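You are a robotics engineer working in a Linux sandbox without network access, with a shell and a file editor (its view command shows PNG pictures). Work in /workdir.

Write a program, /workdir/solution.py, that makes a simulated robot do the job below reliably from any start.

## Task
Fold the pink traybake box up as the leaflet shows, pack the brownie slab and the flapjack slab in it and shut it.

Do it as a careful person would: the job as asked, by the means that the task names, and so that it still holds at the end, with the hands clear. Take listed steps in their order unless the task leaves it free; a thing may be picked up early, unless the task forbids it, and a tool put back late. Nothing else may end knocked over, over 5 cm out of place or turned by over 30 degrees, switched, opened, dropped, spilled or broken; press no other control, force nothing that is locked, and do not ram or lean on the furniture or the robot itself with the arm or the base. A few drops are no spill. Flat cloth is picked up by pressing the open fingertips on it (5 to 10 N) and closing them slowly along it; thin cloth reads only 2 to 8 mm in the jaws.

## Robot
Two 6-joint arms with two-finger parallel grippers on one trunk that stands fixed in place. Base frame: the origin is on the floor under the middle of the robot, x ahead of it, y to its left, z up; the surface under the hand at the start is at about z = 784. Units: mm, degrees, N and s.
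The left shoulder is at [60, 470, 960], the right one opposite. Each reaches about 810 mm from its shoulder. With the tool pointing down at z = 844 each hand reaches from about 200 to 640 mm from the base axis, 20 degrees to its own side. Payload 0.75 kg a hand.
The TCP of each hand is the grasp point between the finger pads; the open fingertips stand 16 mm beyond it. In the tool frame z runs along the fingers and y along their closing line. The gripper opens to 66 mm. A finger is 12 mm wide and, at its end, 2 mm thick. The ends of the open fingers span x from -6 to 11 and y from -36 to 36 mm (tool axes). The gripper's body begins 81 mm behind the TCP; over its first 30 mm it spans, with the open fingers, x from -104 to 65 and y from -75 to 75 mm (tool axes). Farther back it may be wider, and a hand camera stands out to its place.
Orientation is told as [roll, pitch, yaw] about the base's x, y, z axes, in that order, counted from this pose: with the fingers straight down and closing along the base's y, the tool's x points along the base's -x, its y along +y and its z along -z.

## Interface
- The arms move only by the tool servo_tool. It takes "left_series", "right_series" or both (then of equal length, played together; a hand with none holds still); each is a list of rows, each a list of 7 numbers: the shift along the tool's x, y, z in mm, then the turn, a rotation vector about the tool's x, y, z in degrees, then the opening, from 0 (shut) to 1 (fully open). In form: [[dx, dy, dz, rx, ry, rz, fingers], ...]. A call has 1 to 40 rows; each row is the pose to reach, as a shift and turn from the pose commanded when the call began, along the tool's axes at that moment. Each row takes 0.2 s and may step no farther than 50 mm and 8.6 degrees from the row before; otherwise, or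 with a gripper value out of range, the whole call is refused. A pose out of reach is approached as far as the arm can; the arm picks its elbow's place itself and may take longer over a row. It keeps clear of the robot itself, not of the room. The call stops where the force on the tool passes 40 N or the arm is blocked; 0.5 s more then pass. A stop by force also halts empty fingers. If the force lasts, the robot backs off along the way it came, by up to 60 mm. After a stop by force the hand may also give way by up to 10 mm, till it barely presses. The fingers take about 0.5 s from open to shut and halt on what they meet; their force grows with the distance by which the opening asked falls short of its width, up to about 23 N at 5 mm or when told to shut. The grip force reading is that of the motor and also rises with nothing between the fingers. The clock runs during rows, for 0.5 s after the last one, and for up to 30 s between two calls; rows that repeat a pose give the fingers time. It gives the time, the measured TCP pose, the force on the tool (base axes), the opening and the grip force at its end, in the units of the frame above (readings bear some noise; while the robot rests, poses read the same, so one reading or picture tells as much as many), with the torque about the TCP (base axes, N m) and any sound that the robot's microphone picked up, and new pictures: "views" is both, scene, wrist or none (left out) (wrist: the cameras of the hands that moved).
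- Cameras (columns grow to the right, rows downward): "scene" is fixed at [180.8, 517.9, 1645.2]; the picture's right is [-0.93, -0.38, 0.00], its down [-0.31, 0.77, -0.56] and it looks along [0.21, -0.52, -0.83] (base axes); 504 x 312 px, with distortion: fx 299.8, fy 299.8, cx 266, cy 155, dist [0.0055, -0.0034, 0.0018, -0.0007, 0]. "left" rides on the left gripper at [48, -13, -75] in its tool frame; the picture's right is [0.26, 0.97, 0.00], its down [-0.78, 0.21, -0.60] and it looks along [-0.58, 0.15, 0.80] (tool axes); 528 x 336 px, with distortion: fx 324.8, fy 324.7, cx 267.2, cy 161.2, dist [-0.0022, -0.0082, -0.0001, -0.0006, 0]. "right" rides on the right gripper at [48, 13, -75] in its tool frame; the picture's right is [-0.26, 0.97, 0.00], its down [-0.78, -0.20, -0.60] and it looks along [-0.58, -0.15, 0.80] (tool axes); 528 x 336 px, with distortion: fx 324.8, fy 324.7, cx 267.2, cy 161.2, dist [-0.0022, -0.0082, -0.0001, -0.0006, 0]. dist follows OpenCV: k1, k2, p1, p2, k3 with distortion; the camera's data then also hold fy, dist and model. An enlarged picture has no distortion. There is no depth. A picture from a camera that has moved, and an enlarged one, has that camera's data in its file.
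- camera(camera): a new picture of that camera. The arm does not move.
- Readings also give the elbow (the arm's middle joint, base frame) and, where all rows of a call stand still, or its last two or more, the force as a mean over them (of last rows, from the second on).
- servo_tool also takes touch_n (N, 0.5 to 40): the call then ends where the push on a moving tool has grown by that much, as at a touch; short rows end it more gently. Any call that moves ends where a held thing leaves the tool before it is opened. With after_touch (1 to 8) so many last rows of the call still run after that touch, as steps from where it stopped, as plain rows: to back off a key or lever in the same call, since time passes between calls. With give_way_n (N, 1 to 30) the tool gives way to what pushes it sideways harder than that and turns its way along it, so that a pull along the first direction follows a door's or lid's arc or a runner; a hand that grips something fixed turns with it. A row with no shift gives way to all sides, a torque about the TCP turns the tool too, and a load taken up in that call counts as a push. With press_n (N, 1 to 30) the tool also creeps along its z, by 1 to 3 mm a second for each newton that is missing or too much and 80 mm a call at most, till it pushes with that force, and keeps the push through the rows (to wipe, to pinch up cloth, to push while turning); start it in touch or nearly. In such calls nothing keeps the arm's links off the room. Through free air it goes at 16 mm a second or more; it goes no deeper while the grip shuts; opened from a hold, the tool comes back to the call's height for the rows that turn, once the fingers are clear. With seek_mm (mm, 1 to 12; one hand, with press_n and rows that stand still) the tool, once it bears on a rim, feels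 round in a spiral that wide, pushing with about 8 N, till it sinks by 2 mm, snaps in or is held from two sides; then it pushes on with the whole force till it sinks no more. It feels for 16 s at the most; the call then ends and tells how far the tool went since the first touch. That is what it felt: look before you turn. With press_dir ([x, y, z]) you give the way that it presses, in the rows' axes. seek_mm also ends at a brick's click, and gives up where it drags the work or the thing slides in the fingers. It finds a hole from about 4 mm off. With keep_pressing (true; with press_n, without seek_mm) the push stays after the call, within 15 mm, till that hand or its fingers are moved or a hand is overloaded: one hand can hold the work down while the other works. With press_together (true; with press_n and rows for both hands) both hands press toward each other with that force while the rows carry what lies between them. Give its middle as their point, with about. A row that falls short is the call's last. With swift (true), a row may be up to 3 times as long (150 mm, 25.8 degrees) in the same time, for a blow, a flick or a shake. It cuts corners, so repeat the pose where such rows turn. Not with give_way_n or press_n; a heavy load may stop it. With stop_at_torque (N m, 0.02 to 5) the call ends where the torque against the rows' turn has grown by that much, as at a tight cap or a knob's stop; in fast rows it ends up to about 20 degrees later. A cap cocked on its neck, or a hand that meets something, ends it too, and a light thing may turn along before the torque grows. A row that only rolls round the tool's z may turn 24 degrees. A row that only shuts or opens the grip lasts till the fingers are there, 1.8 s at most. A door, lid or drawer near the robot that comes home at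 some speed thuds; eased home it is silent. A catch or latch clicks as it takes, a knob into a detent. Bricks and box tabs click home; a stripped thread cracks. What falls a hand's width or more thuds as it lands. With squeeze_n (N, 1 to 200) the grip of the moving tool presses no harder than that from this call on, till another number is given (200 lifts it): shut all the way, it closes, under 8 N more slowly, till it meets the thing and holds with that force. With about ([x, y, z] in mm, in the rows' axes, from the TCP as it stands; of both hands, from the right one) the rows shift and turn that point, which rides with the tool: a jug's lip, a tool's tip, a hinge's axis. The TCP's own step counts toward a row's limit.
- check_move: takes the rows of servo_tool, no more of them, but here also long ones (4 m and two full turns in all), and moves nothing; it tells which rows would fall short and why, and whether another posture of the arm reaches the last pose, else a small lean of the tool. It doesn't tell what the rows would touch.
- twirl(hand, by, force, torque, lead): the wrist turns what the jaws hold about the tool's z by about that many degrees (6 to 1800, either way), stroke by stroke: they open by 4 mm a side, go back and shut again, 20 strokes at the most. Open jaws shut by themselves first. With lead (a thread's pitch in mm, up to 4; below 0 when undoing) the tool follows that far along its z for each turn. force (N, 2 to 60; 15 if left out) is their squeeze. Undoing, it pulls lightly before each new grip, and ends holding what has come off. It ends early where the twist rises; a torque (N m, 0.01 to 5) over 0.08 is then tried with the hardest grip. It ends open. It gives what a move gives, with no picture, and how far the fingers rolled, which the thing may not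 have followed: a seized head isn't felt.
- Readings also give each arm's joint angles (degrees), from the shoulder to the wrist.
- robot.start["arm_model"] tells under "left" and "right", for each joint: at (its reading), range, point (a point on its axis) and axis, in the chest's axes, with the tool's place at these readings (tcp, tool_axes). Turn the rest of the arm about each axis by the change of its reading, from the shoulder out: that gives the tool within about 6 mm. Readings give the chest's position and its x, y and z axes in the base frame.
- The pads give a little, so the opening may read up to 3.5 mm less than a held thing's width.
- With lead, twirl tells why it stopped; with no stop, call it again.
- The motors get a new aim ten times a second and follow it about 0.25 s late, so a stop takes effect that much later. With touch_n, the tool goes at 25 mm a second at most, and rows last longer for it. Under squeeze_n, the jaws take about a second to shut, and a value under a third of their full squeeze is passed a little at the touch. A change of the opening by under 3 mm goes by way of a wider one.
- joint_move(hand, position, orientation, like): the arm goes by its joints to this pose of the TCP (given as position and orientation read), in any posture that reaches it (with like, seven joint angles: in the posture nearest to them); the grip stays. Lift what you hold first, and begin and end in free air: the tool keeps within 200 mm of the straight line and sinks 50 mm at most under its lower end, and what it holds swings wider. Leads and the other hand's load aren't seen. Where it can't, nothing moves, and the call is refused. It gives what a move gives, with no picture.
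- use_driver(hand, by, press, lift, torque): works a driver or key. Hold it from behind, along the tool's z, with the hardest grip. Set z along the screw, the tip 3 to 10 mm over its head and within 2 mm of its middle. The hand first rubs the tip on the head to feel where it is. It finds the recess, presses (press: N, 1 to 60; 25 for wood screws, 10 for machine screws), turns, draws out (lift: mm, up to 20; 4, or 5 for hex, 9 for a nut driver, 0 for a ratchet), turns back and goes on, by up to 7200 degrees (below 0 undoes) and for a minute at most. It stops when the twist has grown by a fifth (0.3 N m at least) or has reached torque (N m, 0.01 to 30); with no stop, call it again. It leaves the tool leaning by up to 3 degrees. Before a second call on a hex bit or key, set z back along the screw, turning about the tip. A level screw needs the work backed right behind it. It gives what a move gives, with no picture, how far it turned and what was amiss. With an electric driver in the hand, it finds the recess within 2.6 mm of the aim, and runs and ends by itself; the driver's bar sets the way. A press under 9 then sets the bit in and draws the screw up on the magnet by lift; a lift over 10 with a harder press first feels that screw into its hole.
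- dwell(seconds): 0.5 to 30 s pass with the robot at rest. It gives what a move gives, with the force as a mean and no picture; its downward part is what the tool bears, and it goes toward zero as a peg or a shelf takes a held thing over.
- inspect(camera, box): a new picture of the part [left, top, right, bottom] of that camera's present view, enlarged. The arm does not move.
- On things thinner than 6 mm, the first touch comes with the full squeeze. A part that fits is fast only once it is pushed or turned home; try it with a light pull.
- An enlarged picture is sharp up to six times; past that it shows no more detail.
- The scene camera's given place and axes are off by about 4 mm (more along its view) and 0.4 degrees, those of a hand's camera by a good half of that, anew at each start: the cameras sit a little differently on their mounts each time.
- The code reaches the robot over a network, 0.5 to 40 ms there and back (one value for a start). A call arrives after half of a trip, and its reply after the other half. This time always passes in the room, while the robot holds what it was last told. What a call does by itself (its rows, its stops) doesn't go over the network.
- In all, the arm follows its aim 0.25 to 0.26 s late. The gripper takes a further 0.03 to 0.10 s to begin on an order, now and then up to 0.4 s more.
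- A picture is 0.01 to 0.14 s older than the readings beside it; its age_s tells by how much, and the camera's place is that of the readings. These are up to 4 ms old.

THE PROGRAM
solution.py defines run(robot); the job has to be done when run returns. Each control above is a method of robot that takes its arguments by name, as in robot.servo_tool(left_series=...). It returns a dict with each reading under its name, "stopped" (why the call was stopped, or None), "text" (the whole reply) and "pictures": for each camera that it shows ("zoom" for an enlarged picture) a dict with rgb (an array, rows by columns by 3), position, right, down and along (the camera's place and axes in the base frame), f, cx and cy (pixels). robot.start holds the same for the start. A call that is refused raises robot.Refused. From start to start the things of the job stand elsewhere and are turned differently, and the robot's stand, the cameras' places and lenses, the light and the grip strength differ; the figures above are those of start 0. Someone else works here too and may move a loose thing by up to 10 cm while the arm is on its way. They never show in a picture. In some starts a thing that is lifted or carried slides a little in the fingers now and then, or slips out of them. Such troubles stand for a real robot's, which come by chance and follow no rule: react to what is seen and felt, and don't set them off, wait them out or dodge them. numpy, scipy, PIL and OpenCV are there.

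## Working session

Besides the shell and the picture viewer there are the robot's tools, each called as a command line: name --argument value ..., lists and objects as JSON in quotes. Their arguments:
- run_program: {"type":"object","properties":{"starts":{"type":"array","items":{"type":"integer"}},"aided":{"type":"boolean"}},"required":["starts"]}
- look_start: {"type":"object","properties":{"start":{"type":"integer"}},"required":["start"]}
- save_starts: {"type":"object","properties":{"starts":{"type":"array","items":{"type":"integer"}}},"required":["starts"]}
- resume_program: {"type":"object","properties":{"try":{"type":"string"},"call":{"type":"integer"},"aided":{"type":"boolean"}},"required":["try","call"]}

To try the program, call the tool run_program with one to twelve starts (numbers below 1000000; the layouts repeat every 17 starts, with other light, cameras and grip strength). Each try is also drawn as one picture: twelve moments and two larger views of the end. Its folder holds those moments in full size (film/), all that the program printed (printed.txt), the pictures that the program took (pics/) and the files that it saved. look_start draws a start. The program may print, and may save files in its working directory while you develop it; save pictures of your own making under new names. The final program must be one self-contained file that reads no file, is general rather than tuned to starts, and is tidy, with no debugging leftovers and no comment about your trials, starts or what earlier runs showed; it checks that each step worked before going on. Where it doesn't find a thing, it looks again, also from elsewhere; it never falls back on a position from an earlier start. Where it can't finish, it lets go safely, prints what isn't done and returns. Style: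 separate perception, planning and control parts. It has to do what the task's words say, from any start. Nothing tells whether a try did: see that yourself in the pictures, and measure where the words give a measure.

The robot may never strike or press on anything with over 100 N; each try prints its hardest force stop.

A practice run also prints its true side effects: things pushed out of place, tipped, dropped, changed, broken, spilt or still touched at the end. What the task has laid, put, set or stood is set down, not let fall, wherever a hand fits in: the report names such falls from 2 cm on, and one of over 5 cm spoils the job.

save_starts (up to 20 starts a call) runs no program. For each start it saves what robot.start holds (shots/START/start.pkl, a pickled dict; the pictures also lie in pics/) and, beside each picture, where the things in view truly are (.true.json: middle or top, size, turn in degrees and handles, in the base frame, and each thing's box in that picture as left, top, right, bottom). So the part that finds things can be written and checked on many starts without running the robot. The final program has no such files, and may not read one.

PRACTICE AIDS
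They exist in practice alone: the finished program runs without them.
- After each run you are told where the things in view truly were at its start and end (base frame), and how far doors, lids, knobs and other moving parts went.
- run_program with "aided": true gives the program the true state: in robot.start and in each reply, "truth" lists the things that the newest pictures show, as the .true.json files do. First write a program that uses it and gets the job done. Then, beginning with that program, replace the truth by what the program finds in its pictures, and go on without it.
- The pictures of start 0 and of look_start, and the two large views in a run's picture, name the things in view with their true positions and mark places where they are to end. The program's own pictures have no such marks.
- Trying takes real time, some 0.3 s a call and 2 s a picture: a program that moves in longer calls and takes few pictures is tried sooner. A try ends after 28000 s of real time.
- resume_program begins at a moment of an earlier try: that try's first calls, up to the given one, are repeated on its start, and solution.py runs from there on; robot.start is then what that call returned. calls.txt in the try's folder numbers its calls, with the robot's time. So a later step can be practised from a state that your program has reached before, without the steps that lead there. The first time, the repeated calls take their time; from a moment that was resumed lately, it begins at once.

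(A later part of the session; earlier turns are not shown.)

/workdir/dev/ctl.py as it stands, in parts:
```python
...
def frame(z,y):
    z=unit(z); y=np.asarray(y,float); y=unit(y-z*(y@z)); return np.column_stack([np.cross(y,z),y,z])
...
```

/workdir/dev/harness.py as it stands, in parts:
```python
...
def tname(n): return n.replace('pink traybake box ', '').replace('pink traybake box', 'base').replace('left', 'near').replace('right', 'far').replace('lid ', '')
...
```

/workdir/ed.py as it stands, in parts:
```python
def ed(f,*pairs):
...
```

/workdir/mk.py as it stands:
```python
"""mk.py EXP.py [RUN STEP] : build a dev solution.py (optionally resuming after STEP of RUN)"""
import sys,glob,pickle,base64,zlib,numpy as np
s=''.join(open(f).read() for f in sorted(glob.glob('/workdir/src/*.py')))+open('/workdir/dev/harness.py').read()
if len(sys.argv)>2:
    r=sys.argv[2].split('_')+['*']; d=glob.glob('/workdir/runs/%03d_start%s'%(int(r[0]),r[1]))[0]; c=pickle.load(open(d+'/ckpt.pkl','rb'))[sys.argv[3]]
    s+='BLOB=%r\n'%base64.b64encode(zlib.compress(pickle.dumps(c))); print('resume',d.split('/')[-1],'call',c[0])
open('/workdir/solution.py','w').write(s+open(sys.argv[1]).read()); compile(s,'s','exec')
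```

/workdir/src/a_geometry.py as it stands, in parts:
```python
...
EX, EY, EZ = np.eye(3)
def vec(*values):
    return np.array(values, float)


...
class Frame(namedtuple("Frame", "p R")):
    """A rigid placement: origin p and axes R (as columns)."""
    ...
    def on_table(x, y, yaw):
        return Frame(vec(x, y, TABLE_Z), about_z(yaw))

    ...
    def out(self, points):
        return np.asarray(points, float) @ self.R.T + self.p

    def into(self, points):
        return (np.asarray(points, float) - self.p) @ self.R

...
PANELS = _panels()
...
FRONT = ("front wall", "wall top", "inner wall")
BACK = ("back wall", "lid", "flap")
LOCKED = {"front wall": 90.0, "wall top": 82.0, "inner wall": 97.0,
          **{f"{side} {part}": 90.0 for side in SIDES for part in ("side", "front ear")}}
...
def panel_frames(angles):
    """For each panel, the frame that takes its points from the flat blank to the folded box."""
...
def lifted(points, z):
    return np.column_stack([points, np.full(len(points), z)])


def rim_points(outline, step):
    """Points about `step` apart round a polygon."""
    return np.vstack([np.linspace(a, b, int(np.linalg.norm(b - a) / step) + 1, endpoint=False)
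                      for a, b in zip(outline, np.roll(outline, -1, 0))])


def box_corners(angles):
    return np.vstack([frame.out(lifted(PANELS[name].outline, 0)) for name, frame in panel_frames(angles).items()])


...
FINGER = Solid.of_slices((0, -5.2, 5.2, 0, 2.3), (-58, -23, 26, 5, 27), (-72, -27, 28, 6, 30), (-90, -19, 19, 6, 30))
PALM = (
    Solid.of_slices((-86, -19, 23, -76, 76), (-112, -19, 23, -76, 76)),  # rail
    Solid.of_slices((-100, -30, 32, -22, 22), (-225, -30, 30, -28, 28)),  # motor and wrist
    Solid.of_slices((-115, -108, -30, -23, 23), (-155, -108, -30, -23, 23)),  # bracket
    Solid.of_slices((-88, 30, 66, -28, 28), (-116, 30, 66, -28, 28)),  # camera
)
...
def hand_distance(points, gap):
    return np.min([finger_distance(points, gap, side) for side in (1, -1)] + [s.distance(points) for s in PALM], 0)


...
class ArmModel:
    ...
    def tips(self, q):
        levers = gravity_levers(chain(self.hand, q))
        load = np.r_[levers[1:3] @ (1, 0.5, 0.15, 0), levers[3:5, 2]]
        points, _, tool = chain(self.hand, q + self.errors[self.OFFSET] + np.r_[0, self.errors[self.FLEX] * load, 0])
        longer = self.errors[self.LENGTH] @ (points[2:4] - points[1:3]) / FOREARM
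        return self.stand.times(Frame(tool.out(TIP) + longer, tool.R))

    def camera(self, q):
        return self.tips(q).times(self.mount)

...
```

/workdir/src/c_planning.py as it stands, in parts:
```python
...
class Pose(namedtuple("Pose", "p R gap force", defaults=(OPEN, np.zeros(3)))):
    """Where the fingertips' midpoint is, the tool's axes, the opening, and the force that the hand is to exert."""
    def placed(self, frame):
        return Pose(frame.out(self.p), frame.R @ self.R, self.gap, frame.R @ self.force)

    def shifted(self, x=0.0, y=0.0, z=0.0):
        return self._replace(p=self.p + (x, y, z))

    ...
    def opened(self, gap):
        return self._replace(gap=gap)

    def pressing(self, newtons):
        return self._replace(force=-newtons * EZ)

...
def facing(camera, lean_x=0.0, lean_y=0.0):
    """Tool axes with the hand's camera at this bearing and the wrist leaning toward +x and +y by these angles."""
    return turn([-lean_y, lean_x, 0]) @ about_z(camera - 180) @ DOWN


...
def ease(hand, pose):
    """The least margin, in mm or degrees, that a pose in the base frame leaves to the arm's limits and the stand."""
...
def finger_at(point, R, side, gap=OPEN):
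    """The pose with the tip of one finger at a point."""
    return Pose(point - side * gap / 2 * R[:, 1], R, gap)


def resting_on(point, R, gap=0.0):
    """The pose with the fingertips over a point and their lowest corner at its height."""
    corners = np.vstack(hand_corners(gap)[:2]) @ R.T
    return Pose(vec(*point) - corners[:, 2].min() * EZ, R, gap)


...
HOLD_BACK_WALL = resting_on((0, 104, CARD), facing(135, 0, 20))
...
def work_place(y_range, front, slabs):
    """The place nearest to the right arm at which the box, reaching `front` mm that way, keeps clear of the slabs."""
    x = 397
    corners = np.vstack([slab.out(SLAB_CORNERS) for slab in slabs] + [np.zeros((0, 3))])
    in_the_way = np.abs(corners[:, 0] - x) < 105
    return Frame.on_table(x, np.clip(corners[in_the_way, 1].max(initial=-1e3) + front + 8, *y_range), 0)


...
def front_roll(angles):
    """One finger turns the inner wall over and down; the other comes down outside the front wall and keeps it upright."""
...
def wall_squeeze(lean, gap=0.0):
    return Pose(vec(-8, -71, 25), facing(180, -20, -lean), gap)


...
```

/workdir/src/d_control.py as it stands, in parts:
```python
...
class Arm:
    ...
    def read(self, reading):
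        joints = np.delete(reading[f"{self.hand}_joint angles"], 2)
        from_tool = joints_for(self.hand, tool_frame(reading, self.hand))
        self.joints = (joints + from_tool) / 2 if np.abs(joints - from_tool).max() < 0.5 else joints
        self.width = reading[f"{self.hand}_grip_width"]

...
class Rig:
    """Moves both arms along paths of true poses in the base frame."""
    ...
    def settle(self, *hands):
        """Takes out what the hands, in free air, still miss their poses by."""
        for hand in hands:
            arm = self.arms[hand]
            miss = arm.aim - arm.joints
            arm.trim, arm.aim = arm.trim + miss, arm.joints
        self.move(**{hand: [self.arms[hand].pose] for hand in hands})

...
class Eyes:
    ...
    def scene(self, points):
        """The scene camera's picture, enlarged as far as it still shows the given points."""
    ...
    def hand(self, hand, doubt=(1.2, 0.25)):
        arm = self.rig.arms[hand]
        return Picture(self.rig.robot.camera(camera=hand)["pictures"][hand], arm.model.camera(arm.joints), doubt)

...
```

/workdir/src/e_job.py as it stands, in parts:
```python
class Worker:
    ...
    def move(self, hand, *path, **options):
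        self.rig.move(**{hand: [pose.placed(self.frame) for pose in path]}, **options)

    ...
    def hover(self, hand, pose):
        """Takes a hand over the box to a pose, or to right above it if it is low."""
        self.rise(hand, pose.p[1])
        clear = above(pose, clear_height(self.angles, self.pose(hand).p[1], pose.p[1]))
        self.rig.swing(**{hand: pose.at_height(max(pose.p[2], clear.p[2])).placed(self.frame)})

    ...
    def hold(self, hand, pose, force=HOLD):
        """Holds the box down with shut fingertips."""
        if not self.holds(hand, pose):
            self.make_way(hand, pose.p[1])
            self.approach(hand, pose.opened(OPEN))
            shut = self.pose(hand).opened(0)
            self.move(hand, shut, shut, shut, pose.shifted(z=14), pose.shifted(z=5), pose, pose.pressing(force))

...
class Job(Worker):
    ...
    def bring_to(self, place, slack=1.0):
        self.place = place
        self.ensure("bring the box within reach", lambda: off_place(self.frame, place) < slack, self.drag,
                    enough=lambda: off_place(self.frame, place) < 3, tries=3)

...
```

```bash
cd /workdir && cat ed.py && python3 - <<'E'
from ed import ed
ed('e','''            if self.rig.clicks >= 2:
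                self.angles.update(LOCKED)
                break
''','''            if self.rig.clicks >= 2:
                self.rig.wait(15)
                self.angles.update(LOCKED)
                break
''')
E
cat > dev/x2.py <<'E'
def show(job):
    job.eyes.scene(job.frame.out(box_corners(job.angles))); job.eyes.hand('right'); job.eyes.hand('left')
    T = job.rig.robot.truth
    print('   ', {tname(k): t.get('now') for k, t in T.items() if tname(k) in FRONT + BACK})
_wait = Rig.wait
def wait(rig, s):
    if s > 9: show(JOB[0])
    _wait(rig, s)
    if s > 9: show(JOB[0])
Rig.wait = wait
def later(job): job.rig.wait(30)
STEPS = ['lock_front', later, later]
E
python3 mk.py dev/x2.py 49_43 raise_front
```

```text
def ed(f,*pairs):
    import glob
    p=glob.glob('/workdir/src/%s_*.py'%f)[0] if len(f)==1 else '/workdir/'+f
    s=open(p).read()
    for a,b in zip(pairs[::2],pairs[1::2]):
        if isinstance(a,tuple):
            i=s.index(a[0]); j=s.index(a[1],i+1) if a[1] else len(s); s=s[:i]+b+s[j:]
        else:
            assert a in s,('missing',a); s=s.replace(a,b)
    open(p,'w').write(s)
resume 049_start43 call 319
```

resume_program --try "049_start43" --call 319 --aided true

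```text
start 43: the program ran to its end; ended at 787 s after 102 calls; force stops 0; side effects: bake box back is still touched; picture: runs/051_start43/film.png
truly, at the start (base frame, mm): pink traybake box middle [421.0, 159.0, 785.0], turned -17.0 degrees; brownie slab middle [415.0, -131.0, 793.0], turned 153.0 degrees; pink traybake box inside top [421.0, 161.0, 787.0], turned -17.0 degrees; flapjack slab middle [616.0, -102.0, 793.0], turned -138.0 degrees; pink traybake box left side middle [315.0, 192.0, 785.0], turned to -0.0 degrees (shut 90.0, open 0.0); pink traybake box left back ear middle [345.0, 290.0, 785.0], turned to 0.0 degrees (shut 90.0, open 0.0); pink traybake box back wall middle [452.0, 261.0, 785.0], turned to -0.0 degrees (shut 90.0, open 0.0); pink traybake box left front ear middle [285.0, 93.0, 785.0], turned to -0.0 degrees (shut 90.0, open 0.0); pink traybake box left lid wing middle [387.0, 390.0, 785.0], turned to 0.0 degrees (shut 90.0, open 0.0); pink traybake box front wall middle [390.0, 58.0, 785.0], turned to -0.0 degrees (shut 90.0, open 0.0); pink traybake box lid middle [481.0, 358.0, 785.0], turned to 0.0 degrees (shut 90.0, open 0.0); pink traybake box right side middle [527.0, 127.0, 785.0], turned to -0.0 degrees (shut 90.0, open 0.0); pink traybake box wall top middle [380.0, 26.0, 785.0], turned to -0.0 degrees (shut 90.0, open 0.0); pink traybake box right back ear middle [557.0, 225.0, 785.0], turned to 0.0 degrees (shut 90.0, open 0.0); pink traybake box inner wall middle [371.0, -5.0, 785.0], turned to -0.0 degrees (shut 90.0, open 0.0); pink traybake box right lid wing middle [577.0, 332.0, 785.0], turned to 0.0 degrees (shut 90.0, open 0.0)
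truly, at the end (base frame, mm): pink traybake box middle [393.0, 66.0, 785.0], turned -2.0 degrees; brownie slab middle [415.0, -131.0, 793.0], turned 153.0 degrees; pink traybake box inside top [393.0, 68.0, 787.0], turned -2.0 degrees; flapjack slab middle [616.0, -102.0, 793.0], turned -138.0 degrees; pink traybake box back wall middle [396.0, 173.0, 785.0], turned to -0.0 degrees (shut 90.0, open 0.0); pink traybake box inner wall middle [390.0, -25.0, 855.0], turned to 71.4 degrees (shut 90.0, open 0.0); pink traybake box right back ear middle [449.0, 140.0, 816.0], turned to 86.4 degrees (shut 90.0, open 0.0); pink traybake box left back ear middle [342.0, 144.0, 816.0], turned to 84.7 degrees (shut 90.0, open 0.0); pink traybake box wall top middle [389.0, -48.0, 835.0], turned to 20.6 degrees (shut 90.0, open 0.0); pink traybake box front wall middle [389.0, -28.0, 808.0], turned to 51.8 degrees (shut 90.0, open 0.0); pink traybake box left front ear middle [337.0, -7.0, 816.0], turned to 85.3 degrees (shut 90.0, open 0.0); pink traybake box right front ear middle [444.0, -10.0, 816.0], turned to 87.7 degrees (shut 90.0, open 0.0); pink traybake box lid middle [400.0, 274.0, 785.0], turned to 0.2 degrees (shut 90.0, open 0.0); pink traybake box left side middle [310.0, 69.0, 815.0], turned to 87.3 degrees (shut 90.0, open 0.0); pink traybake box right side middle [476.0, 64.0, 815.0], turned to 87.1 degrees (shut 90.0, open 0.0); pink traybake box right lid wing middle [500.0, 274.0, 785.0], turned to 0.1 degrees (shut 90.0, open 0.0)
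truly, parts that move: pink traybake box left side turns from 90 (shut) to 0 (open) degrees: -0 at the start, -0 to 146.1 on the way, 87.3 at the end; pink traybake box left back ear turns from 90 (shut) to 0 (open) degrees: 0 at the start, -27.1 to 144.1 on the way, 84.7 at the end; pink traybake box back wall turns from 90 (shut) to 0 (open) degrees: -0 at the start, -0.3 to 3 on the way, -0 at the end; pink traybake box left front ear turns from 90 (shut) to 0 (open) degrees: -0 at the start, -27.1 to 147.3 on the way, 85.3 at the end; pink traybake box left lid wing turns from 90 (shut) to 0 (open) degrees: 0 at the start, 0 to 0.8 on the way, 0.5 at the end; pink traybake box front wall turns from 90 (shut) to 0 (open) degrees: -0 at the start, -0.7 to 90.5 on the way, 51.8 at the end; pink traybake box lid turns from 90 (shut) to 0 (open) degrees: 0 at the start, -0.1 to 0.3 on the way, 0.2 at the end; pink traybake box right side turns from 90 (shut) to 0 (open) degrees: -0 at the start, -0 to 145.7 on the way, 87.1 at the end
```

```bash
cd /workdir && cat runs/051_start43/out.txt; cat ar.py; python3 ar.py 51_43 319 372; echo; python3 ar.py 49_43 319 346
```

```text
== lock_front 319 t608
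  324 drag (395 74 -2.5) FR=46
  STOP 333 lock_front/roll_front ['stopped in row 27 (right hand): the held thing left the tool; the commanded pose is now the measured one']
  351 roll_fro FR=52 WT=40(+13~7) IW=67(-16~7) poor128/209
  357 roll_fro r [ -4 -56  51] err [ 4  6 23] w44
  358 roll_fro r [ -5 -61  53] err [ 3 10 28] w34
  359 roll_fro r [ -5 -63  56] err [ 3  8 31] w28
  360 roll_fro r [ -5 -62  56] err [ 3  9 31] w28
  361 roll_fro r [ -5 -63  54] err [ 3  8 29] w28
  362 roll_fro r [ -5 -62  54] err [ 3  9 29] w27
  363 roll_fro r [ -4 -69  41] err [ 4  2 16] w8
  364 roll_fro r [ -4 -69  41] err [ 4  2 16] w9
  374 roll_fro WT=27(+21~6) IW=71(-22~6) poor125/210
  396 roll_fro (394 69 -0.1) WT=28(+21~6) IW=72(-22~6) poor125/205
  401 roll_fro r [  5 -65  34] err [13 -3  6] w51
  420 roll_fro WT=21(+24~7) IW=71(-25~7) poor118/210
EXC Failure("couldn't lock the inner wall's tabs") [('lock_front', 1709), ('ensure', 1395)]
  421 peek (390 66 -1.6) 
"""ar.py RUN FROM TO : arm log"""
import sys,lv,numpy as np
np.set_printoptions(precision=1,suppress=True,linewidth=200)
L=lv.load(sys.argv[1])
def f(v): return '('+' '.join('%.0f'%x for x in v)+')'
for e in L:
    if int(sys.argv[2])<=e['n']<=int(sys.argv[3]) and e['call'] not in('camera','inspect'):
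        r=e['r']; o=' '.join('%s p%s e%s F%s'%(h[0],f(a['p']),f(a['e']),f(a['F'])) for h,a in e.get('arms',{}).items())
        hs=[h for h in('left','right') if h+'_series' in e['kw']]
        print(e['n'],'t%.0f'%r['clock'],e['at'].split('/')[-1],e['call'][:5] if not hs else '',o,*['w%.1f/%.0f g%.1f f%s'%(r[h+'_grip_width'],66*e['kw'][h+'_series'][-1][6],r[h+'_finger_force'],f(r[h+'_force'])) for h in hs],e['kw'].get('squeeze_n',''),(r['stopped'] or '')[:60])
320 t609 rise  r p(-12 -126 153) e(1 -1 0) F(0 0 0) w66.0/66 g0.1 f(-2 -3 -1)  
321 t613 hover  r p(-39 -613 217) e(-2 2 -3) F(0 0 0) w66.0/66 g0.0 f(1 1 -1)  
322 t616 drag  l p(-2 -90 4) e(-3 -2 0) F(0 0 -12) w0.0/0 g17.9 f(-1 -1 11)  
325 t620 rise  l p(2 24 86) e(0 2 -0) F(0 0 0) w0.0/0 g18.0 f(-0 2 -1)  
326 t621 hover  l p(-0 103 93) e(-0 -1 -3) F(0 0 0) w65.8/66 g0.0 f(-1 -0 -2)  
329 t626 hold  l p(0 104 5) e(0 -0 0) F(0 0 -18) w0.0/0 g17.7 f(0 -0 16)  
330 t628 hover  r p(-9 -211 141) e(-2 0 2) F(0 0 0) w49.9/50 g0.2 f(-1 -0 -0)  
331 t630 roll_front  r p(-8 -185 58) e(-1 1 1) F(0 0 0) w49.9/50 g0.0 f(0 1 0)  
332 t631 settle  r p(-7 -186 57) e(-0 0 0) F(0 0 0) w49.9/50 g0.1 f(-1 -1 -0)  
333 t637 roll_front   w32.3/31 g1.4 f(3 7 2)  stopped in row 27 (right hand): the held thing left the tool
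334 t638 roll_front  r p(-6 -63 32) e(2 -1 5) F(0 0 -2) w0.0/0 g18.6 f(3 -1 20) w32.1/31 g0.8 f(-2 -5 3)  
335 t640 roll_front  r p(-6 -71 29) e(2 -0 4) F(0 0 0) w13.2/12 g4.2 f(1 1 0)  
336 t642 roll_front  r p(-7 -73 28) e(1 -2 3) F(0 0 0) w8.6/0 g23.0 f(-2 -6 1) 200 
337 t644 roll_front  r p(-6 -73 29) e(2 -2 4) F(0 0 0) w8.8/0 g11.9 f(-2 -4 0) 12 
338 t645 roll_front  r p(-6 -73 26) e(2 -2 1) F(0 0 -19) w8.8/0 g12.1 f(2 2 16)  
339 t648 roll_front  r p(-7 -73 27) e(1 -2 2) F(0 0 0) w15.8/16 g0.0 f(0 1 -1)  
340 t650 roll_front  r p(-10 -75 24) e(-2 -4 -1) F(0 0 0) w8.4/0 g23.1 f(-1 -4 0) 200 
341 t651 roll_front  r p(-10 -75 23) e(-2 -4 -2) F(0 0 0) w8.6/0 g11.8 f(-4 -6 -1) 12 
342 t652 roll_front  r p(-10 -75 23) e(-2 -4 -2) F(0 0 -19) w8.6/0 g12.2 f(2 1 14)  
343 t654 roll_front  r p(-11 -71 25) e(-3 0 0) F(0 0 0) w16.5/16 g2.1 f(0 3 1)  
344 t656 roll_front  r p(-10 -75 23) e(-2 -4 -2) F(0 0 0) w8.4/0 g21.1 f(-3 -5 0) 200 
345 t658 roll_front  r p(-10 -75 21) e(-2 -4 -4) F(0 0 0) w8.6/0 g11.7 f(-1 -1 0) 12 
346 t659 roll_front  r p(-10 -75 20) e(-2 -4 -5) F(0 0 -19) w8.6/0 g11.9 f(7 11 13)  
347 t661 roll_front  r p(-11 -71 26) e(-3 0 1) F(0 0 0) w16.3/16 g0.9 f(2 4 -0)  
348 t662 roll_front  r p(-11 -71 26) e(-3 0 1) F(0 0 0) w30.6/30 g1.1 f(1 3 -2) 200 
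349 t664 rise  r p(-10 -71 100) e(-2 -0 4) F(0 0 0) w30.4/30 g0.0 f(-2 -3 -1)  
352 t668 rise  r p(-7 -67 107) e(-0 -0 2) F(0 0 0) w30.4/30 g0.1 f(-1 -1 -1)  
353 t669 hover joint   
354 t672 hover  r p(-6 -134 124) e(0 1 -1) F(0 0 0) w65.8/66 g0.0 f(1 -0 -1)  
355 t673 roll_front  r p(-6 -107 78) e(-0 2 2) F(0 0 0) w65.8/66 g0.1 f(1 1 0)  
356 t674 settle  r p(-5 -111 76) e(1 -1 -0) F(0 0 0) w65.8/66 g0.1 f(2 1 -1)  
357 t679 roll_front  r p(-4 -56 51) e(4 6 23) F(0 0 -2) w44.0/31 g23.1 f(-3 -2 17)  
358 t681 roll_front  r p(-5 -61 53) e(3 10 28) F(0 0 0) w33.9/12 g22.8 f(-4 -6 18)  
359 t683 roll_front  r p(-5 -63 56) e(3 8 31) F(0 0 0) w27.5/0 g22.9 f(-7 -11 18) 200 
360 t684 roll_front  r p(-5 -62 56) e(3 9 31) F(0 0 0) w27.7/0 g11.6 f(-8 -10 20) 12 
361 t685 roll_front  r p(-5 -63 54) e(3 8 29) F(0 0 -19) w27.5/0 g11.2 f(-5 -8 33)  
362 t687 roll_front  r p(-5 -62 54) e(3 9 29) F(0 0 0) w27.3/16 g11.0 f(-4 -3 22)  
363 t689 roll_front  r p(-4 -69 41) e(4 2 16) F(0 0 0) w8.1/0 g22.5 f(-2 -2 15) 200 
364 t691 roll_front  r p(-4 -69 41) e(4 2 16) F(0 0 0) w8.6/0 g13.0 f(-2 -4 12) 12 
365 t692 roll_front  r p(-10 -71 21) e(-2 0 -4) F(0 0 -19) w8.6/0 g10.3 f(2 2 13)  
366 t694 roll_front  r p(-12 -69 21) e(-4 2 -4) F(0 0 0) w16.9/16 g1.5 f(5 8 -1)  
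367 t697 roll_front  r p(-12 -72 22) e(-4 -1 -3) F(0 0 0) w8.4/0 g20.7 f(-4 -6 0) 200 
368 t698 roll_front  r p(-12 -73 21) e(-4 -2 -4) F(0 0 0) w8.6/0 g13.0 f(-2 -2 0) 12 
369 t699 roll_front  r p(-12 -73 19) e(-4 -2 -6) F(0 0 -19) w8.6/0 g12.1 f(1 4 14)  
370 t701 roll_front  r p(-12 -69 23) e(-4 2 -2) F(0 0 0) w16.3/16 g1.4 f(-2 -1 0)  
371 t703 roll_front  r p(-12 -69 23) e(-4 2 -2) F(0 0 0) w30.8/30 g0.5 f(-0 2 0) 200 
372 t704 rise  r p(-9 -71 96) e(-1 -0 -0) F(0 0 0) w30.4/30 g0.0 f(-2 -2 0)  

320 t610 rise  r p(-12 -124 155) e(1 1 2) F(0 0 0) w66.0/66 g0.0 f(3 3 0)  
321 t614 hover  r p(-39 -612 217) e(-2 3 -3) F(0 0 0) w66.0/66 g0.0 f(0 -0 -1)  
322 t617 drag  l p(-1 -90 4) e(-3 -1 0) F(0 0 -12) w0.0/0 g18.1 f(-4 2 11)  
324 t620 rise  l p(3 23 85) e(1 2 -1) F(0 0 0) w0.0/0 g18.3 f(0 1 -1)  
325 t622 hover  l p(-1 103 92) e(-1 -1 -3) F(0 0 0) w65.8/66 g0.0 f(-1 0 -2)  
328 t625 hold  l p(-0 104 5) e(-0 -0 0) F(0 0 -18) w0.0/0 g17.8 f(2 -2 16)  
329 t628 hover  r p(-9 -211 141) e(-3 -0 1) F(0 0 0) w49.9/50 g0.0 f(-2 -1 1)  
330 t630 roll_front  r p(-8 -185 58) e(-1 0 1) F(0 0 0) w49.9/50 g0.0 f(1 -0 0)  
331 t631 settle  r p(-6 -186 56) e(1 -0 -1) F(0 0 0) w49.9/50 g0.1 f(1 -0 -1)  
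332 t637 roll_front   w35.0/31 g0.9 f(4 7 2)  stopped in row 27 (right hand): the held thing left the tool
333 t638 roll_front  r p(-7 -63 30) e(1 -1 2) F(0 0 -2) w0.0/0 g17.8 f(1 -2 16) w30.4/31 g2.2 f(-2 -3 -0)  
334 t639 roll_front  r p(-6 -68 32) e(2 3 7) F(0 0 0) w16.1/12 g22.9 f(2 2 0)  
335 t641 roll_front  r p(-6 -70 31) e(2 1 6) F(0 0 0) w12.3/0 g16.8 f(-2 -4 1) 200 
336 t643 roll_front  r p(-6 -71 31) e(2 0 6) F(0 0 0) w10.8/0 g10.5 f(-2 -3 2) 12 
337 t644 roll_front  r p(-6 -71 28) e(2 -0 3) F(0 0 -19) w11.0/0 g10.4 f(3 4 17)  
338 t646 roll_front  r p(-7 -72 28) e(1 -1 3) F(0 0 0) w15.6/16 g0.0 f(2 4 0)  
339 t648 roll_front  r p(-10 -74 26) e(-2 -3 1) F(0 0 0) w8.4/0 g21.5 f(-4 -6 -0) 200 
340 t650 roll_front  r p(-9 -74 24) e(-1 -3 -1) F(0 0 0) w8.8/0 g12.1 f(-1 0 -0) 12 
341 t651 roll_front  r p(-9 -74 24) e(-1 -3 -1) F(0 0 -19) w8.8/0 g12.3 f(3 6 16)  
342 t653 roll_front  r p(-8 -71 26) e(0 0 1) F(0 0 0) w29.7/30 g0.0 f(2 4 -0) 200 
343 t655 rise  r p(-8 -73 92) e(0 -2 3) F(0 0 0) w29.7/30 g0.1 f(0 0 -0)  
346 t658 rise  l p(2 104 83) e(0 -1 -3) F(0 0 0) w0.0/0 g18.3 f(2 -1 -2)  
```

```bash
cd /workdir && cp keep/r50/e_job.py src/ && cat > dev/lockx.py <<'E'
def show(job, tag=''):
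    rb = job.rig.robot
    for cam in ('right', 'scene'):
        rb.camera(camera=cam)
        T = {tname(k): t for k, t in rb.truth.items()}
        if all(n in T for n in FRONT): break
    a = {n: T[n]['now'] for n in FRONT if n in T}; arm = job.rig.arms['right']
    tab = panel_frames(a)['inner wall'].out([45, -201.1, 1.4])[1:] if len(a) == 3 else None
    print(' ', rb.n, tag, [a.get(n) for n in FRONT], 'tab', tab, 'tips', job.frame.into(arm.tips.p)[1:], 'w%.1f g%.0f' % (arm.width, job.rig.reply['right_finger_force']), 'clicks', job.rig.clicks)
def roll(job):
    self = job
    self.bring_to(work_place((70, 115), 112, self.slabs.values()))
    self.hold("left", HOLD_BACK_WALL)
    self.rig.clicks = 0
    start, *path = front_roll(self.angles)
    self.hover("right", start.shifted(y=-25))
    self.move("right", start.shifted(y=-20), start)
    self.rig.settle("right")
    self.move("right", *path, step=10); show(job, 'rolled')
E
cat dev/lockx.py > dev/x2.py; cat >> dev/x2.py <<'E'
def exp(job):
    def m(tag, *p, **k): job.move('right', *p, **k); show(job, tag)
    m('over', wall_squeeze(2, 22).shifted(y=4))
    m('18', wall_squeeze(4, 18).shifted(y=2))
    m('15', wall_squeeze(5, 15).shifted(y=1))
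    m('12', wall_squeeze(6, 12))
    m('10', wall_squeeze(6, 10))
    for i in range(2):
        m('lean14', wall_squeeze(14), wall_squeeze(14), squeeze_n=200)
        m('lean-2', wall_squeeze(-2))
        m('sq12', wall_squeeze(0), squeeze_n=12)
        m('press', wall_squeeze(0).pressing(19))
        m('16', *[wall_squeeze(0, 16)] * 2)
STEPS = [roll, exp]
E
python3 mk.py dev/x2.py 49_43 raise_front
```

```text
resume 049_start43 call 319
```

resume_program --try "049_start43" --call 319 --aided true

```text
start 43: the program ran to its end; ended at 661 s after 46 calls; force stops 0; side effects: bake box front is still touched; bake box back is still touched; picture: runs/052_start43/film.png
truly, at the start (base frame, mm): pink traybake box middle [421.0, 159.0, 785.0], turned -17.0 degrees; brownie slab middle [415.0, -131.0, 793.0], turned 153.0 degrees; pink traybake box inside top [421.0, 161.0, 787.0], turned -17.0 degrees; flapjack slab middle [616.0, -102.0, 793.0], turned -138.0 degrees; pink traybake box left side middle [315.0, 192.0, 785.0], turned to -0.0 degrees (shut 90.0, open 0.0); pink traybake box left back ear middle [345.0, 290.0, 785.0], turned to 0.0 degrees (shut 90.0, open 0.0); pink traybake box back wall middle [452.0, 261.0, 785.0], turned to -0.0 degrees (shut 90.0, open 0.0); pink traybake box left front ear middle [285.0, 93.0, 785.0], turned to -0.0 degrees (shut 90.0, open 0.0); pink traybake box left lid wing middle [387.0, 390.0, 785.0], turned to 0.0 degrees (shut 90.0, open 0.0); pink traybake box front wall middle [390.0, 58.0, 785.0], turned to -0.0 degrees (shut 90.0, open 0.0); pink traybake box lid middle [481.0, 358.0, 785.0], turned to 0.0 degrees (shut 90.0, open 0.0); pink traybake box right side middle [527.0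, 127.0, 785.0], turned to -0.0 degrees (shut 90.0, open 0.0); pink traybake box wall top middle [380.0, 26.0, 785.0], turned to -0.0 degrees (shut 90.0, open 0.0); pink traybake box right back ear middle [557.0, 225.0, 785.0], turned to 0.0 degrees (shut 90.0, open 0.0); pink traybake box inner wall middle [371.0, -5.0, 785.0], turned to -0.0 degrees (shut 90.0, open 0.0); pink traybake box right lid wing middle [577.0, 332.0, 785.0], turned to 0.0 degrees (shut 90.0, open 0.0)
truly, at the end (base frame, mm): pink traybake box middle [398.0, 72.0, 785.0], turned -2.0 degrees; brownie slab middle [415.0, -131.0, 793.0], turned 153.0 degrees; pink traybake box inside top [398.0, 73.0, 787.0], turned -2.0 degrees; flapjack slab middle [616.0, -102.0, 793.0], turned -138.0 degrees; pink traybake box inner wall middle [396.0, 2.0, 818.0], turned to 104.8 degrees (shut 90.0, open 0.0); pink traybake box front wall middle [395.0, -5.0, 816.0], turned to 89.7 degrees (shut 90.0, open 0.0); pink traybake box back wall middle [401.0, 178.0, 785.0], turned to 0.3 degrees (shut 90.0, open 0.0); pink traybake box wall top middle [396.0, -1.0, 846.0], turned to 74.3 degrees (shut 90.0, open 0.0); pink traybake box left front ear middle [343.0, 0.0, 816.0], turned to 89.6 degrees (shut 90.0, open 0.0); pink traybake box right back ear middle [453.0, 145.0, 815.0], turned to 86.6 degrees (shut 90.0, open 0.0); pink traybake box right front ear middle [448.0, -3.0, 816.0], turned to 89.6 degrees (shut 90.0, open 0.0); pink traybake box left back ear middle [347.0, 149.0, 815.0], turned to 84.9 degrees (shut 90.0, open 0.0); pink traybake box lid middle [404.0, 279.0, 785.0], turned to 0.2 degrees (shut 90.0, open 0.0); pink traybake box left side middle [316.0, 74.0, 815.0], turned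 to 88.6 degrees (shut 90.0, open 0.0); pink traybake box right side middle [480.0, 69.0, 815.0], turned to 88.6 degrees (shut 90.0, open 0.0); pink traybake box right lid wing middle [504.0, 279.0, 785.0], turned to 0.1 degrees (shut 90.0, open 0.0)
truly, parts that move: pink traybake box left side turns from 90 (shut) to 0 (open) degrees: -0 at the start, -0 to 88.8 on the way, 88.6 at the end; pink traybake box left back ear turns from 90 (shut) to 0 (open) degrees: 0 at the start, 0 to 85.4 on the way, 84.9 at the end; pink traybake box back wall turns from 90 (shut) to 0 (open) degrees: -0 at the start, -3 to 1.4 on the way, 0.3 at the end; pink traybake box left front ear turns from 90 (shut) to 0 (open) degrees: -0 at the start, -0 to 89.8 on the way, 89.6 at the end; pink traybake box left lid wing turns from 90 (shut) to 0 (open) degrees: 0 at the start, 0 to 0.5 on the way, 0.5 at the end; pink traybake box front wall turns from 90 (shut) to 0 (open) degrees: -0 at the start, -0 to 90.2 on the way, 89.7 at the end; pink traybake box lid turns from 90 (shut) to 0 (open) degrees: 0 at the start, -0.1 to 2.2 on the way, 0.2 at the end; pink traybake box right side turns from 90 (shut) to 0 (open) degrees: -0 at the start, -0 to 88.7 on the way, 88.6 at the end
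```

```bash
cd /workdir && cat runs/052_start43/out.txt
```

```text
== roll 319 t608
  324 drag (396 75 -2.2) FR=46
  334 rolled [88.2, 78.1, 69.6] tab [-38.8  13.6] tips [-63.4  30.7] w31.7 g1 clicks 0
== exp 334 t636
  STOP 335  ['stopped in row 3 (right hand): the held thing left the tool; the commanded pose is now the measured one']
  337 over [88.6, 80.6, 79.6] tab [-50.    7.1] tips [-67.4  28.5] w22.0 g4 clicks 0
  339 18 [89.0, 81.9, 85.2] tab [-56.6   4.7] tips [-69.4  26.8] w17.2 g6 clicks 0
  341 15 [89.0, 79.3, 89.2] tab [-58.1   4.7] tips [-69.9  26.7] w16.3 g5 clicks 0
  343 12 [89.2, 75.6, 95.1] tab [-60.4   4.6] tips [-70.2  26.8] w14.3 g11 clicks 0
  345 10 [89.2, 75.2, 95.7] tab [-60.6   4.6] tips [-70.4  27. ] w13.9 g23 clicks 0
  347 lean14 [89.6, 66.0, 108.0] tab [-64.1   5.1] tips [-70.5  27.5] w13.6 g23 clicks 0
  349 lean-2 [90.1, 69.7, 110.4] tab [-70.1   4.3] tips [-73.   25.8] w8.8 g13 clicks 0
  351 sq12 [90.0, 69.6, 110.4] tab [-70.    4.3] tips [-72.6  25.3] w8.6 g13 clicks 0
  353 press [89.8, 76.8, 103.4] tab [-70.    3.5] tips [-73.3  23.3] w8.8 g13 clicks 0
  355 16 [89.7, 76.3, 102.8] tab [-68.9   3.6] tips [-72.1  21.7] w15.8 g0 clicks 0
  357 lean14 [89.8, 70.9, 108.0] tab [-68.9   4.2] tips [-71.7  16. ] w14.1 g23 clicks 0
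  359 lean-2 [90.2, 73.6, 106.6] tab [-70.1   3.8] tips [-74.9  18.6] w8.6 g19 clicks 0
  361 sq12 [89.9, 72.4, 107.8] tab [-70.1   4. ] tips [-75.3  16.2] w8.8 g12 clicks 0
  363 press [89.8, 74.7, 105.5] tab [-70.1   3.7] tips [-75.8  14.3] w8.8 g12 clicks 0
  365 16 [89.7, 74.3, 104.8] tab [-68.9   3.8] tips [-72.2  21.3] w15.8 g0 clicks 0
== end 365 t661
```

```bash
cd /workdir && cat G.py && sed -n 1,200p dry.py
```

```text
import glob
G={'__name__':'sol'}; exec(compile(''.join(open(f).read() for f in sorted(glob.glob('/workdir/src/*.py')))+open('/workdir/dev/harness.py').read(),'sol','exec'),G); globals().update({k:v for k,v in G.items() if k[:2]!='__'})
"""dry.py [x y yaw]: run the built solution.py on a fake robot, report clearances"""
import sys,pickle,numpy as np
G={'__name__':'sol'}; exec(compile(open('/workdir/solution.py').read(),'solution.py','exec'),G); globals().update({k:v for k,v in G.items() if k[0]!='_'})
G['DRY']=True; G['VERBOSE']=0
def surf(P):
    h=ConvexHull(P); E={tuple(sorted((s[i],s[j]))) for s in h.simplices for i,j in ((0,1),(1,2),(0,2))}
    return np.vstack([np.linspace(P[a],P[b],int(np.linalg.norm(P[a]-P[b])/12)+2) for a,b in E])
FS=surf(FINGER.points); PS=np.vstack([surf(s.points) for s in PALM])
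def pts(p): return np.vstack([(FS+p.gap/2*EY)*(1,s,1) for s in (1,-1)]+[PS])@p.R.T+p.p
def fill(o):
    g=np.mgrid[o[:,0].min():o[:,0].max():10,o[:,1].min():o[:,1].max():10].reshape(2,-1).T
    return lifted(np.vstack([rim_points(o,4),[p for p in g if cv2.pointPolygonTest(o.astype('float32'),tuple(map(float,p)),False)>=0] or o]),1.4)
PP={n:fill(p.outline) for n,p in PANELS.items()}
FR=[]
class Fake:
    Refused=RuntimeError
    def __init__(s): s.start=pickle.load(open('/workdir/shots/11/start.pkl','rb'))
    def attach(s,job): s.job=job
    def dwell(s,**k): return {}
F=Fake(); SEQ={}; F.t=0; F.mv=[]
_c=Arm.command
def command(a,pose,moving=True):
    SEQ.setdefault(a.hand,[]).append(pose); return _c(a,pose,moving)
Arm.command=command
def send(rig,commands,options):
    job=JOB[0]; n=len(next(iter(SEQ.values()),[])); W={}
    def note(k,v,lim):
        if v<lim: W[k]=min(W.get(k,1e9),v)
    fr=panel_frames(job.angles); names=[f.name for f in traceback.extract_stack()]
    mv=[]; f=sys._getframe()
    while f:
        if f.f_code.co_name in('act','pinch') and 'name' in f.f_locals and not mv: mv=[f.f_locals['name']]
        f=f.f_back
    if 'raise_front' in names or 'roll_front' in names or 'grip_wall' in names: mv=['front wall']
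    if {'lift_lid','lower_lid','tuck_flap','press_lid'}&set(names) or ('raise_back' in names and 'stroke' in names): mv=mv+['back wall']
    if 'swing' in names or 'hold' in names: mv=[]
    for i in range(n):
        P={h:SEQ[h][i] if h in SEQ else rig.arms[h].pose for h in HANDS}
        P={h:p.opened(60) if p.gap==0 and 'pinch' in names and h=='left' else p for h,p in P.items()}
        note('hands',hand_distance((pts(P['left'])-P['right'].p)@P['right'].R,P['right'].gap).min(),12)
        for h in SEQ:
            p=P[h]; X=pts(p); q=rig.arms[h].model.readings_for(p)
            note(h[0]+'.elbow',q[2],30); note(h[0]+'.q4',q[4],15); note(h[0]+'.q4max',124-q[4],4); note(h[0]+'.q3',172-abs(q[3]),40); note(h[0]+'.q5',172-abs(q[5]),12)
            note(h[0]+'.platform',np.maximum(X[:,0]-182,X[:,2]-833).min(),15); note(h[0]+'.palmz',X[-len(PS):,2].min()-784,20)
            note(h[0]+'.leaflet',(590+(X[:,2]-784)*.35-X[:,0]).min(),0)
            if 'drag' not in names or 'hold' in names or 'grip_wall' in names:
                for m in PANELS:
                    Q=fr[m].out(PP[m])
                    if any(hangs_on(m,c) for c in mv) or Q[:,2].max()<4: continue
                    note(h[0]+':'+short(m),hand_distance((job.frame.out(Q)-p.p)@p.R,p.gap).min()-1.4,3)
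    F.t+=.2*len(next(iter(commands.values())))+.5; rig.reply={'clock':F.t}
    if W: print('  ',where(),' '.join('%s=%.0f'%kv for kv in W.items()))
    for h,c in commands.items():
        a=rig.arms[h]; a.commanded=Frame(*c[-1][:2]); a.joints=a.model.readings_for(a.pose)
        a.width=max(a.pose.gap,56 if 'pinch' in names and 'park' not in names else 46 if a.pose.gap==33 and h=='right' else 8 if job.locked and h=='right' and 15<a.pose.p[2]-784<40 else 0)
    rig.clicks=2
    SEQ.clear()
Rig._send=send
def wait(rig,s): F.t+=s
Rig.wait=wait
def jump(rig,h,p):
    a=rig.arms[h]; a.joints=a.model.readings_for(p); a.restart(a.pose.gap,chain(h,a.joints).tool)
Rig.jump=jump
import json
N=int(sys.argv[1]); T={}
for c in ('scene','left','right'): T.update({t['name']:t for t in json.load(open('/workdir/shots/%d/pics/000_%s.true.json'%(N,c)))['things']})
SL={n:Frame.on_table(*T[n+' slab']['centre'][:2],T[n+' slab']['yaw']-90) if n+' slab' in T else Frame.on_table(330,-150,0) for n in SLABS}
def look(job,*ch):
    for c in ch[-1:]:
        if job.angles[c]>80: job.angles[c]=89.
    if ch==('near back ear','far back ear'): job.angles.update(dict.fromkeys(ch,78.))
Worker.look=Worker.sees=look
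def study(job,_):
    job.park(*HANDS)
    if not job.found: t=T['pink traybake box']; job.frame=Frame.on_table(*t['centre'][:2],t['yaw']); job.found=True
    for hand,arm in job.rig.arms.items():
        job.park(OTHER[hand])
        for pose in viewpoints(arm.model,job.frame,8,[arm.joints]+[v.joints for v in job.views if v.hand==hand]):
            job.rig.swing(**{hand:pose}); job.views.append(View(hand,arm.joints,None,0))
    job.park(*HANDS)
Job.study_blank=study; Eyes.scene=Eyes.hand=lambda *a:None
G['find_slab']=lambda p,n:SL[n]
def fs(p,n,s,l): SL[n]=s; return s
G['fit_slab']=fs
if len(sys.argv)>2: G['STEPS']=sys.argv[2:]
if len(sys.argv)>2 and 'pack' in sys.argv:
    def skip(job): job.angles.update({n:90. for n in CREASES if not hangs_on(n,'back wall')}); job.fixed=LOCKED; job.place=job.frame=work_place((70,115),104,job.slabs.values())
    G['STEPS']=['survey',skip,'pack']
G['run'](F)
```

```bash
cd /workdir && cat > cl.py <<'E'
from G import *
def surf(P):
    h=ConvexHull(P); E={tuple(sorted((s[i],s[j]))) for s in h.simplices for i,j in ((0,1),(1,2),(0,2))}
    return np.vstack([np.linspace(P[a],P[b],int(np.linalg.norm(P[a]-P[b])/8)+2) for a,b in E])
FS=surf(FINGER.points); PS=np.vstack([surf(s.points) for s in PALM])
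def pts(p): return np.vstack([(FS+p.gap/2*EY)*(1,s,1) for s in (1,-1)]+[PS])@p.R.T+p.p
def hands(a,b): return min(hand_distance((pts(a)-b.p)@b.R,b.gap).min(),hand_distance((pts(b)-a.p)@a.R,a.gap).min())
def panel(p,name,ang): return hand_distance((panel_frames(ang)[name].out(lifted(rim_points(PANELS[name].outline,3),1.4))-p.p)@p.R,p.gap).min()-1.4
E
python3 - <<'E'
from cl import *
res=[]
for rx in (-8,-20):
  r=Pose(vec(rx,-71,25),facing(180,-20,3),9)
  for x,cam,lx,ly in product((45,55),(90,120,135,180,-90),(-8,0,8),(12,20,28)):
    l=resting_on((x,-68,62),facing(cam,lx,ly))
    e=min(ease('left',l.shifted(z=z).placed(Frame.on_table(X,y,0))) for y in (45,130) for X in (380,415) for z in (0,30))
    res.append((min(hands(l.shifted(z=z),r) for z in (0,30)),e,rx,x,cam,lx,ly))
for r in sorted(res,key=lambda r:(r[2],r[6],-r[0])):
    if r[0]>14 and r[1]>0: print('%.0f %.0f'%r[:2],r[2:])
E
```

```text
(no output)
```

```bash
cd /workdir && python3 - <<'E'
from cl import *
res=[]
for rx,rl in ((-8,-20),(-25,-24)):
  r=Pose(vec(rx,-71,25),facing(180,rl,3),9)
  print(rx,[round(ease('right',r.placed(Frame.on_table(397,y,0)))) for y in (70,115)],panel(r,'near side',LOCKED))
  for x,cam,lx,ly in product((45,55),(90,120,135,180,-90),(-8,0,8),(20,28,36,44)):
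    l=resting_on((x,-68,62),facing(cam,lx,ly))
    e=min(ease('left',l.shifted(z=z).placed(Frame.on_table(X,y,0))) for y in (60,120) for X in (390,405) for z in (0,20))
    res.append((min(hands(l.shifted(z=z),r) for z in (0,30)),e,rx,x,cam,lx,ly))
for r in sorted(res,key=lambda r:(r[2],r[6],-r[0])):
    if r[0]>10 and r[1]>0: print('%.0f %.0f'%r[:2],r[2:],end='; ')
E
```

```text
-8 [48, 8] 25.271967158262733
-25 [49, 21] 9.231964568997663
```

```bash
cd /workdir && python3 - <<'E'
from cl import *
for rx,rl in ((-8,-20),(-25,-24)):
  r=Pose(vec(rx,-71,25),facing(180,rl,3),9)
  for ly in (20,30,40,50):
    o=[]
    for cam,lx in product((90,135,180),(0,10,20)):
      l=resting_on((58,-68,62),facing(cam,lx,ly))
      o.append('%d,%d:%.0f/%.0f'%(cam,lx,min(hands(l.shifted(*(-z*l.R[:,2])),r) for z in (0,30)),ease('left',l.placed(Frame.on_table(397,70,0)))))
    print(rx,ly,' '.join(o))
E
```

```text
-8 20 90,0:-15/28 90,10:-13/2 90,20:-12/-24 135,0:-16/27 135,10:-17/1 135,20:-18/-25 180,0:-19/28 180,10:-18/2 180,20:-18/-24
-8 30 90,0:-11/41 90,10:-0/27 90,20:4/0 135,0:-18/41 135,10:-18/26 135,20:-14/-1 180,0:-14/41 180,10:-5/27 180,20:-3/-0
-8 40 90,0:-6/34 90,10:8/47 90,20:15/22 135,0:-18/34 135,10:-16/47 135,20:-8/21 180,0:-14/34 180,10:-2/47 180,20:11/22
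-8 50 90,0:1/31 90,10:12/43 90,20:24/41 135,0:-5/31 135,10:-2/41 135,20:3/32 180,0:-10/31 180,10:1/38 180,20:12/33
-25 20 90,0:-11/28 90,10:-10/2 90,20:-8/-24 135,0:-20/27 135,10:-13/1 135,20:-2/-25 180,0:-15/28 180,10:-11/2 180,20:0/-24
-25 30 90,0:3/41 90,10:3/27 90,20:5/0 135,0:-16/41 135,10:-11/26 135,20:-3/-1 180,0:-3/41 180,10:-2/27 180,20:1/-0
-25 40 90,0:11/34 90,10:15/47 90,20:17/22 135,0:-11/34 135,10:-7/47 135,20:2/21 180,0:7/34 180,10:9/47 180,20:13/22
-25 50 90,0:16/31 90,10:25/43 90,20:29/41 135,0:-4/31 135,10:3/41 135,20:12/32 180,0:7/31 180,10:19/38 180,20:24/33
```

```bash
cd /workdir && cat >> dev/lockx.py <<'E'
def wall_press(lean, slack=0.0):
    R = facing(180, np.interp(lean, (0, 50), (-20, -10)), -lean)
    outer = vec(-8, -77.9, np.interp(lean, (0, 30), (25, 37)))
    gap = (vec(-8, -68.3, 62.5) - outer) @ R[:, 1]
    return finger_at(outer, R, -1, gap).opened(gap + slack)
E
cat dev/lockx.py > dev/x2.py; cat >> dev/x2.py <<'E'
def exp(job):
    def m(tag, *p, **k): job.move('right', *p, **k); show(job, tag)
    m('over', wall_squeeze(0, 22).shifted(y=4))
    m('14', wall_squeeze(-3, 14))
    m('sq12', *[wall_squeeze(-3).shifted(y=-2)] * 3, squeeze_n=12)
    m('press', wall_squeeze(-3).shifted(y=-2).pressing(19))
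    m('loose', *[wall_press(0, 5)] * 2)
    m('lean', *[wall_press(a, 5) for a in (15, 30, 50)])
    m('touch', wall_press(50))
    for f in (5, 10, 15, 20): m('p%d' % f, wall_press(50).pressing(f))
    job.rig.wait(12); show(job)
    m('off', wall_press(50, 10))
    job.rig.wait(20); show(job)
STEPS = [roll, exp]
E
python3 mk.py dev/x2.py 49_43 raise_front; python3 - <<'E'
from cl import *
exec(open('dev/lockx.py').read())
for a in (0,15,30,50):
    p=wall_press(a); print(a,p.p,p.gap,p.R[:,1],[round(panel(p,n,LOCKED),1) for n in FRONT+('near side',)],pts(p)[:,2].min(),[ease('right',p.placed(Frame.on_table(397,y,0))) for y in (60,125)])
E
```

```text
resume 049_start43 call 319
0 [ -8.  -73.1  25. ] 9.600000000000009 [0. 1. 0.] [np.float64(2.3), np.float64(2.3), np.float64(2.3), np.float64(28.0)] 23.22149525470652 [np.float64(45.491807644921195), np.float64(10.632049038432797)]
15 [ -8.3 -69.5  33.2] 17.30844084204099 [-0.   1.   0.3] [np.float64(8.4), np.float64(1.6), np.float64(1.6), np.float64(36.0)] 28.910528993747796 [np.float64(26.589935346277336), np.float64(36.591000335248225)]
30 [ -8.7 -68.8  42.2] 20.94139373231001 [-0.1  0.9  0.5] [np.float64(7.3), np.float64(0.8), np.float64(0.8), np.float64(44.4)] 34.660553184980614 [np.float64(10.866192210375), np.float64(17.364125539093518)]
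50 [ -8.9 -69.7  46.8] 25.609261401755816 [-0.1  0.6  0.8] [np.float64(5.6), np.float64(0.3), np.float64(0.3), np.float64(51.2)] 34.455091347452246 [np.float64(13.702159650714588), np.float64(9.825878780910713)]
```

resume_program --try "049_start43" --call 319 --aided true

```text
start 43: the program ran to its end; ended at 690 s after 45 calls; force stops 0; side effects: bake box back is still touched; picture: runs/053_start43/film.png
truly, at the start (base frame, mm): pink traybake box middle [421.0, 159.0, 785.0], turned -17.0 degrees; brownie slab middle [415.0, -131.0, 793.0], turned 153.0 degrees; pink traybake box inside top [421.0, 161.0, 787.0], turned -17.0 degrees; flapjack slab middle [616.0, -102.0, 793.0], turned -138.0 degrees; pink traybake box left side middle [315.0, 192.0, 785.0], turned to -0.0 degrees (shut 90.0, open 0.0); pink traybake box left back ear middle [345.0, 290.0, 785.0], turned to 0.0 degrees (shut 90.0, open 0.0); pink traybake box back wall middle [452.0, 261.0, 785.0], turned to -0.0 degrees (shut 90.0, open 0.0); pink traybake box left front ear middle [285.0, 93.0, 785.0], turned to -0.0 degrees (shut 90.0, open 0.0); pink traybake box left lid wing middle [387.0, 390.0, 785.0], turned to 0.0 degrees (shut 90.0, open 0.0); pink traybake box front wall middle [390.0, 58.0, 785.0], turned to -0.0 degrees (shut 90.0, open 0.0); pink traybake box lid middle [481.0, 358.0, 785.0], turned to 0.0 degrees (shut 90.0, open 0.0); pink traybake box right side middle [527.0, 127.0, 785.0], turned to -0.0 degrees (shut 90.0, open 0.0); pink traybake box wall top middle [380.0, 26.0, 785.0], turned to -0.0 degrees (shut 90.0, open 0.0); pink traybake box right back ear middle [557.0, 225.0, 785.0], turned to 0.0 degrees (shut 90.0,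 open 0.0); pink traybake box inner wall middle [371.0, -5.0, 785.0], turned to -0.0 degrees (shut 90.0, open 0.0); pink traybake box right lid wing middle [577.0, 332.0, 785.0], turned to 0.0 degrees (shut 90.0, open 0.0)
truly, at the end (base frame, mm): pink traybake box middle [397.0, 72.0, 785.0], turned -3.0 degrees; brownie slab middle [415.0, -131.0, 793.0], turned 153.0 degrees; pink traybake box inside top [397.0, 74.0, 787.0], turned -3.0 degrees; flapjack slab middle [616.0, -102.0, 793.0], turned -138.0 degrees; pink traybake box wall top middle [393.0, -1.0, 845.0], turned to 82.1 degrees (shut 90.0, open 0.0); pink traybake box back wall middle [403.0, 178.0, 785.0], turned to 0.0 degrees (shut 90.0, open 0.0); pink traybake box front wall middle [393.0, -4.0, 815.0], turned to 89.6 degrees (shut 90.0, open 0.0); pink traybake box inner wall middle [393.0, 3.0, 816.0], turned to 97.1 degrees (shut 90.0, open 0.0); pink traybake box left front ear middle [341.0, 2.0, 815.0], turned to 89.6 degrees (shut 90.0, open 0.0); pink traybake box right back ear middle [454.0, 144.0, 815.0], turned to 86.6 degrees (shut 90.0, open 0.0); pink traybake box left back ear middle [348.0, 151.0, 815.0], turned to 84.8 degrees (shut 90.0, open 0.0); pink traybake box right front ear middle [446.0, -4.0, 815.0], turned to 89.6 degrees (shut 90.0, open 0.0); pink traybake box lid middle [408.0, 279.0, 785.0], turned to 0.1 degrees (shut 90.0, open 0.0); pink traybake box left side middle [315.0, 77.0, 815.0], turned to 88.8 degrees (shut 90.0, open 0.0); pink traybake box right side middle [479.0, 68.0, 815.0], turned to 88.8 degrees (shut 90.0, open 0.0); pink traybake box right lid wing middle [507.0, 278.0, 785.0], turned to 0.1 degrees (shut 90.0, open 0.0)
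truly, parts that move: pink traybake box left side turns from 90 (shut) to 0 (open) degrees: -0 at the start, -0 to 88.8 on the way, 88.8 at the end; pink traybake box left back ear turns from 90 (shut) to 0 (open) degrees: 0 at the start, 0 to 85.4 on the way, 84.8 at the end; pink traybake box back wall turns from 90 (shut) to 0 (open) degrees: -0 at the start, -0 to 4.7 on the way, 0 at the end; pink traybake box left front ear turns from 90 (shut) to 0 (open) degrees: -0 at the start, -0 to 90.3 on the way, 89.6 at the end; pink traybake box left lid wing turns from 90 (shut) to 0 (open) degrees: 0 at the start, 0 to 0.5 on the way, 0.5 at the end; pink traybake box front wall turns from 90 (shut) to 0 (open) degrees: -0 at the start, -0 to 89.9 on the way, 89.6 at the end; pink traybake box lid turns from 90 (shut) to 0 (open) degrees: 0 at the start, -0.1 to 0.1 on the way, 0.1 at the end; pink traybake box right side turns from 90 (shut) to 0 (open) degrees: -0 at the start, -0 to 88.8 on the way, 88.8 at the end
```

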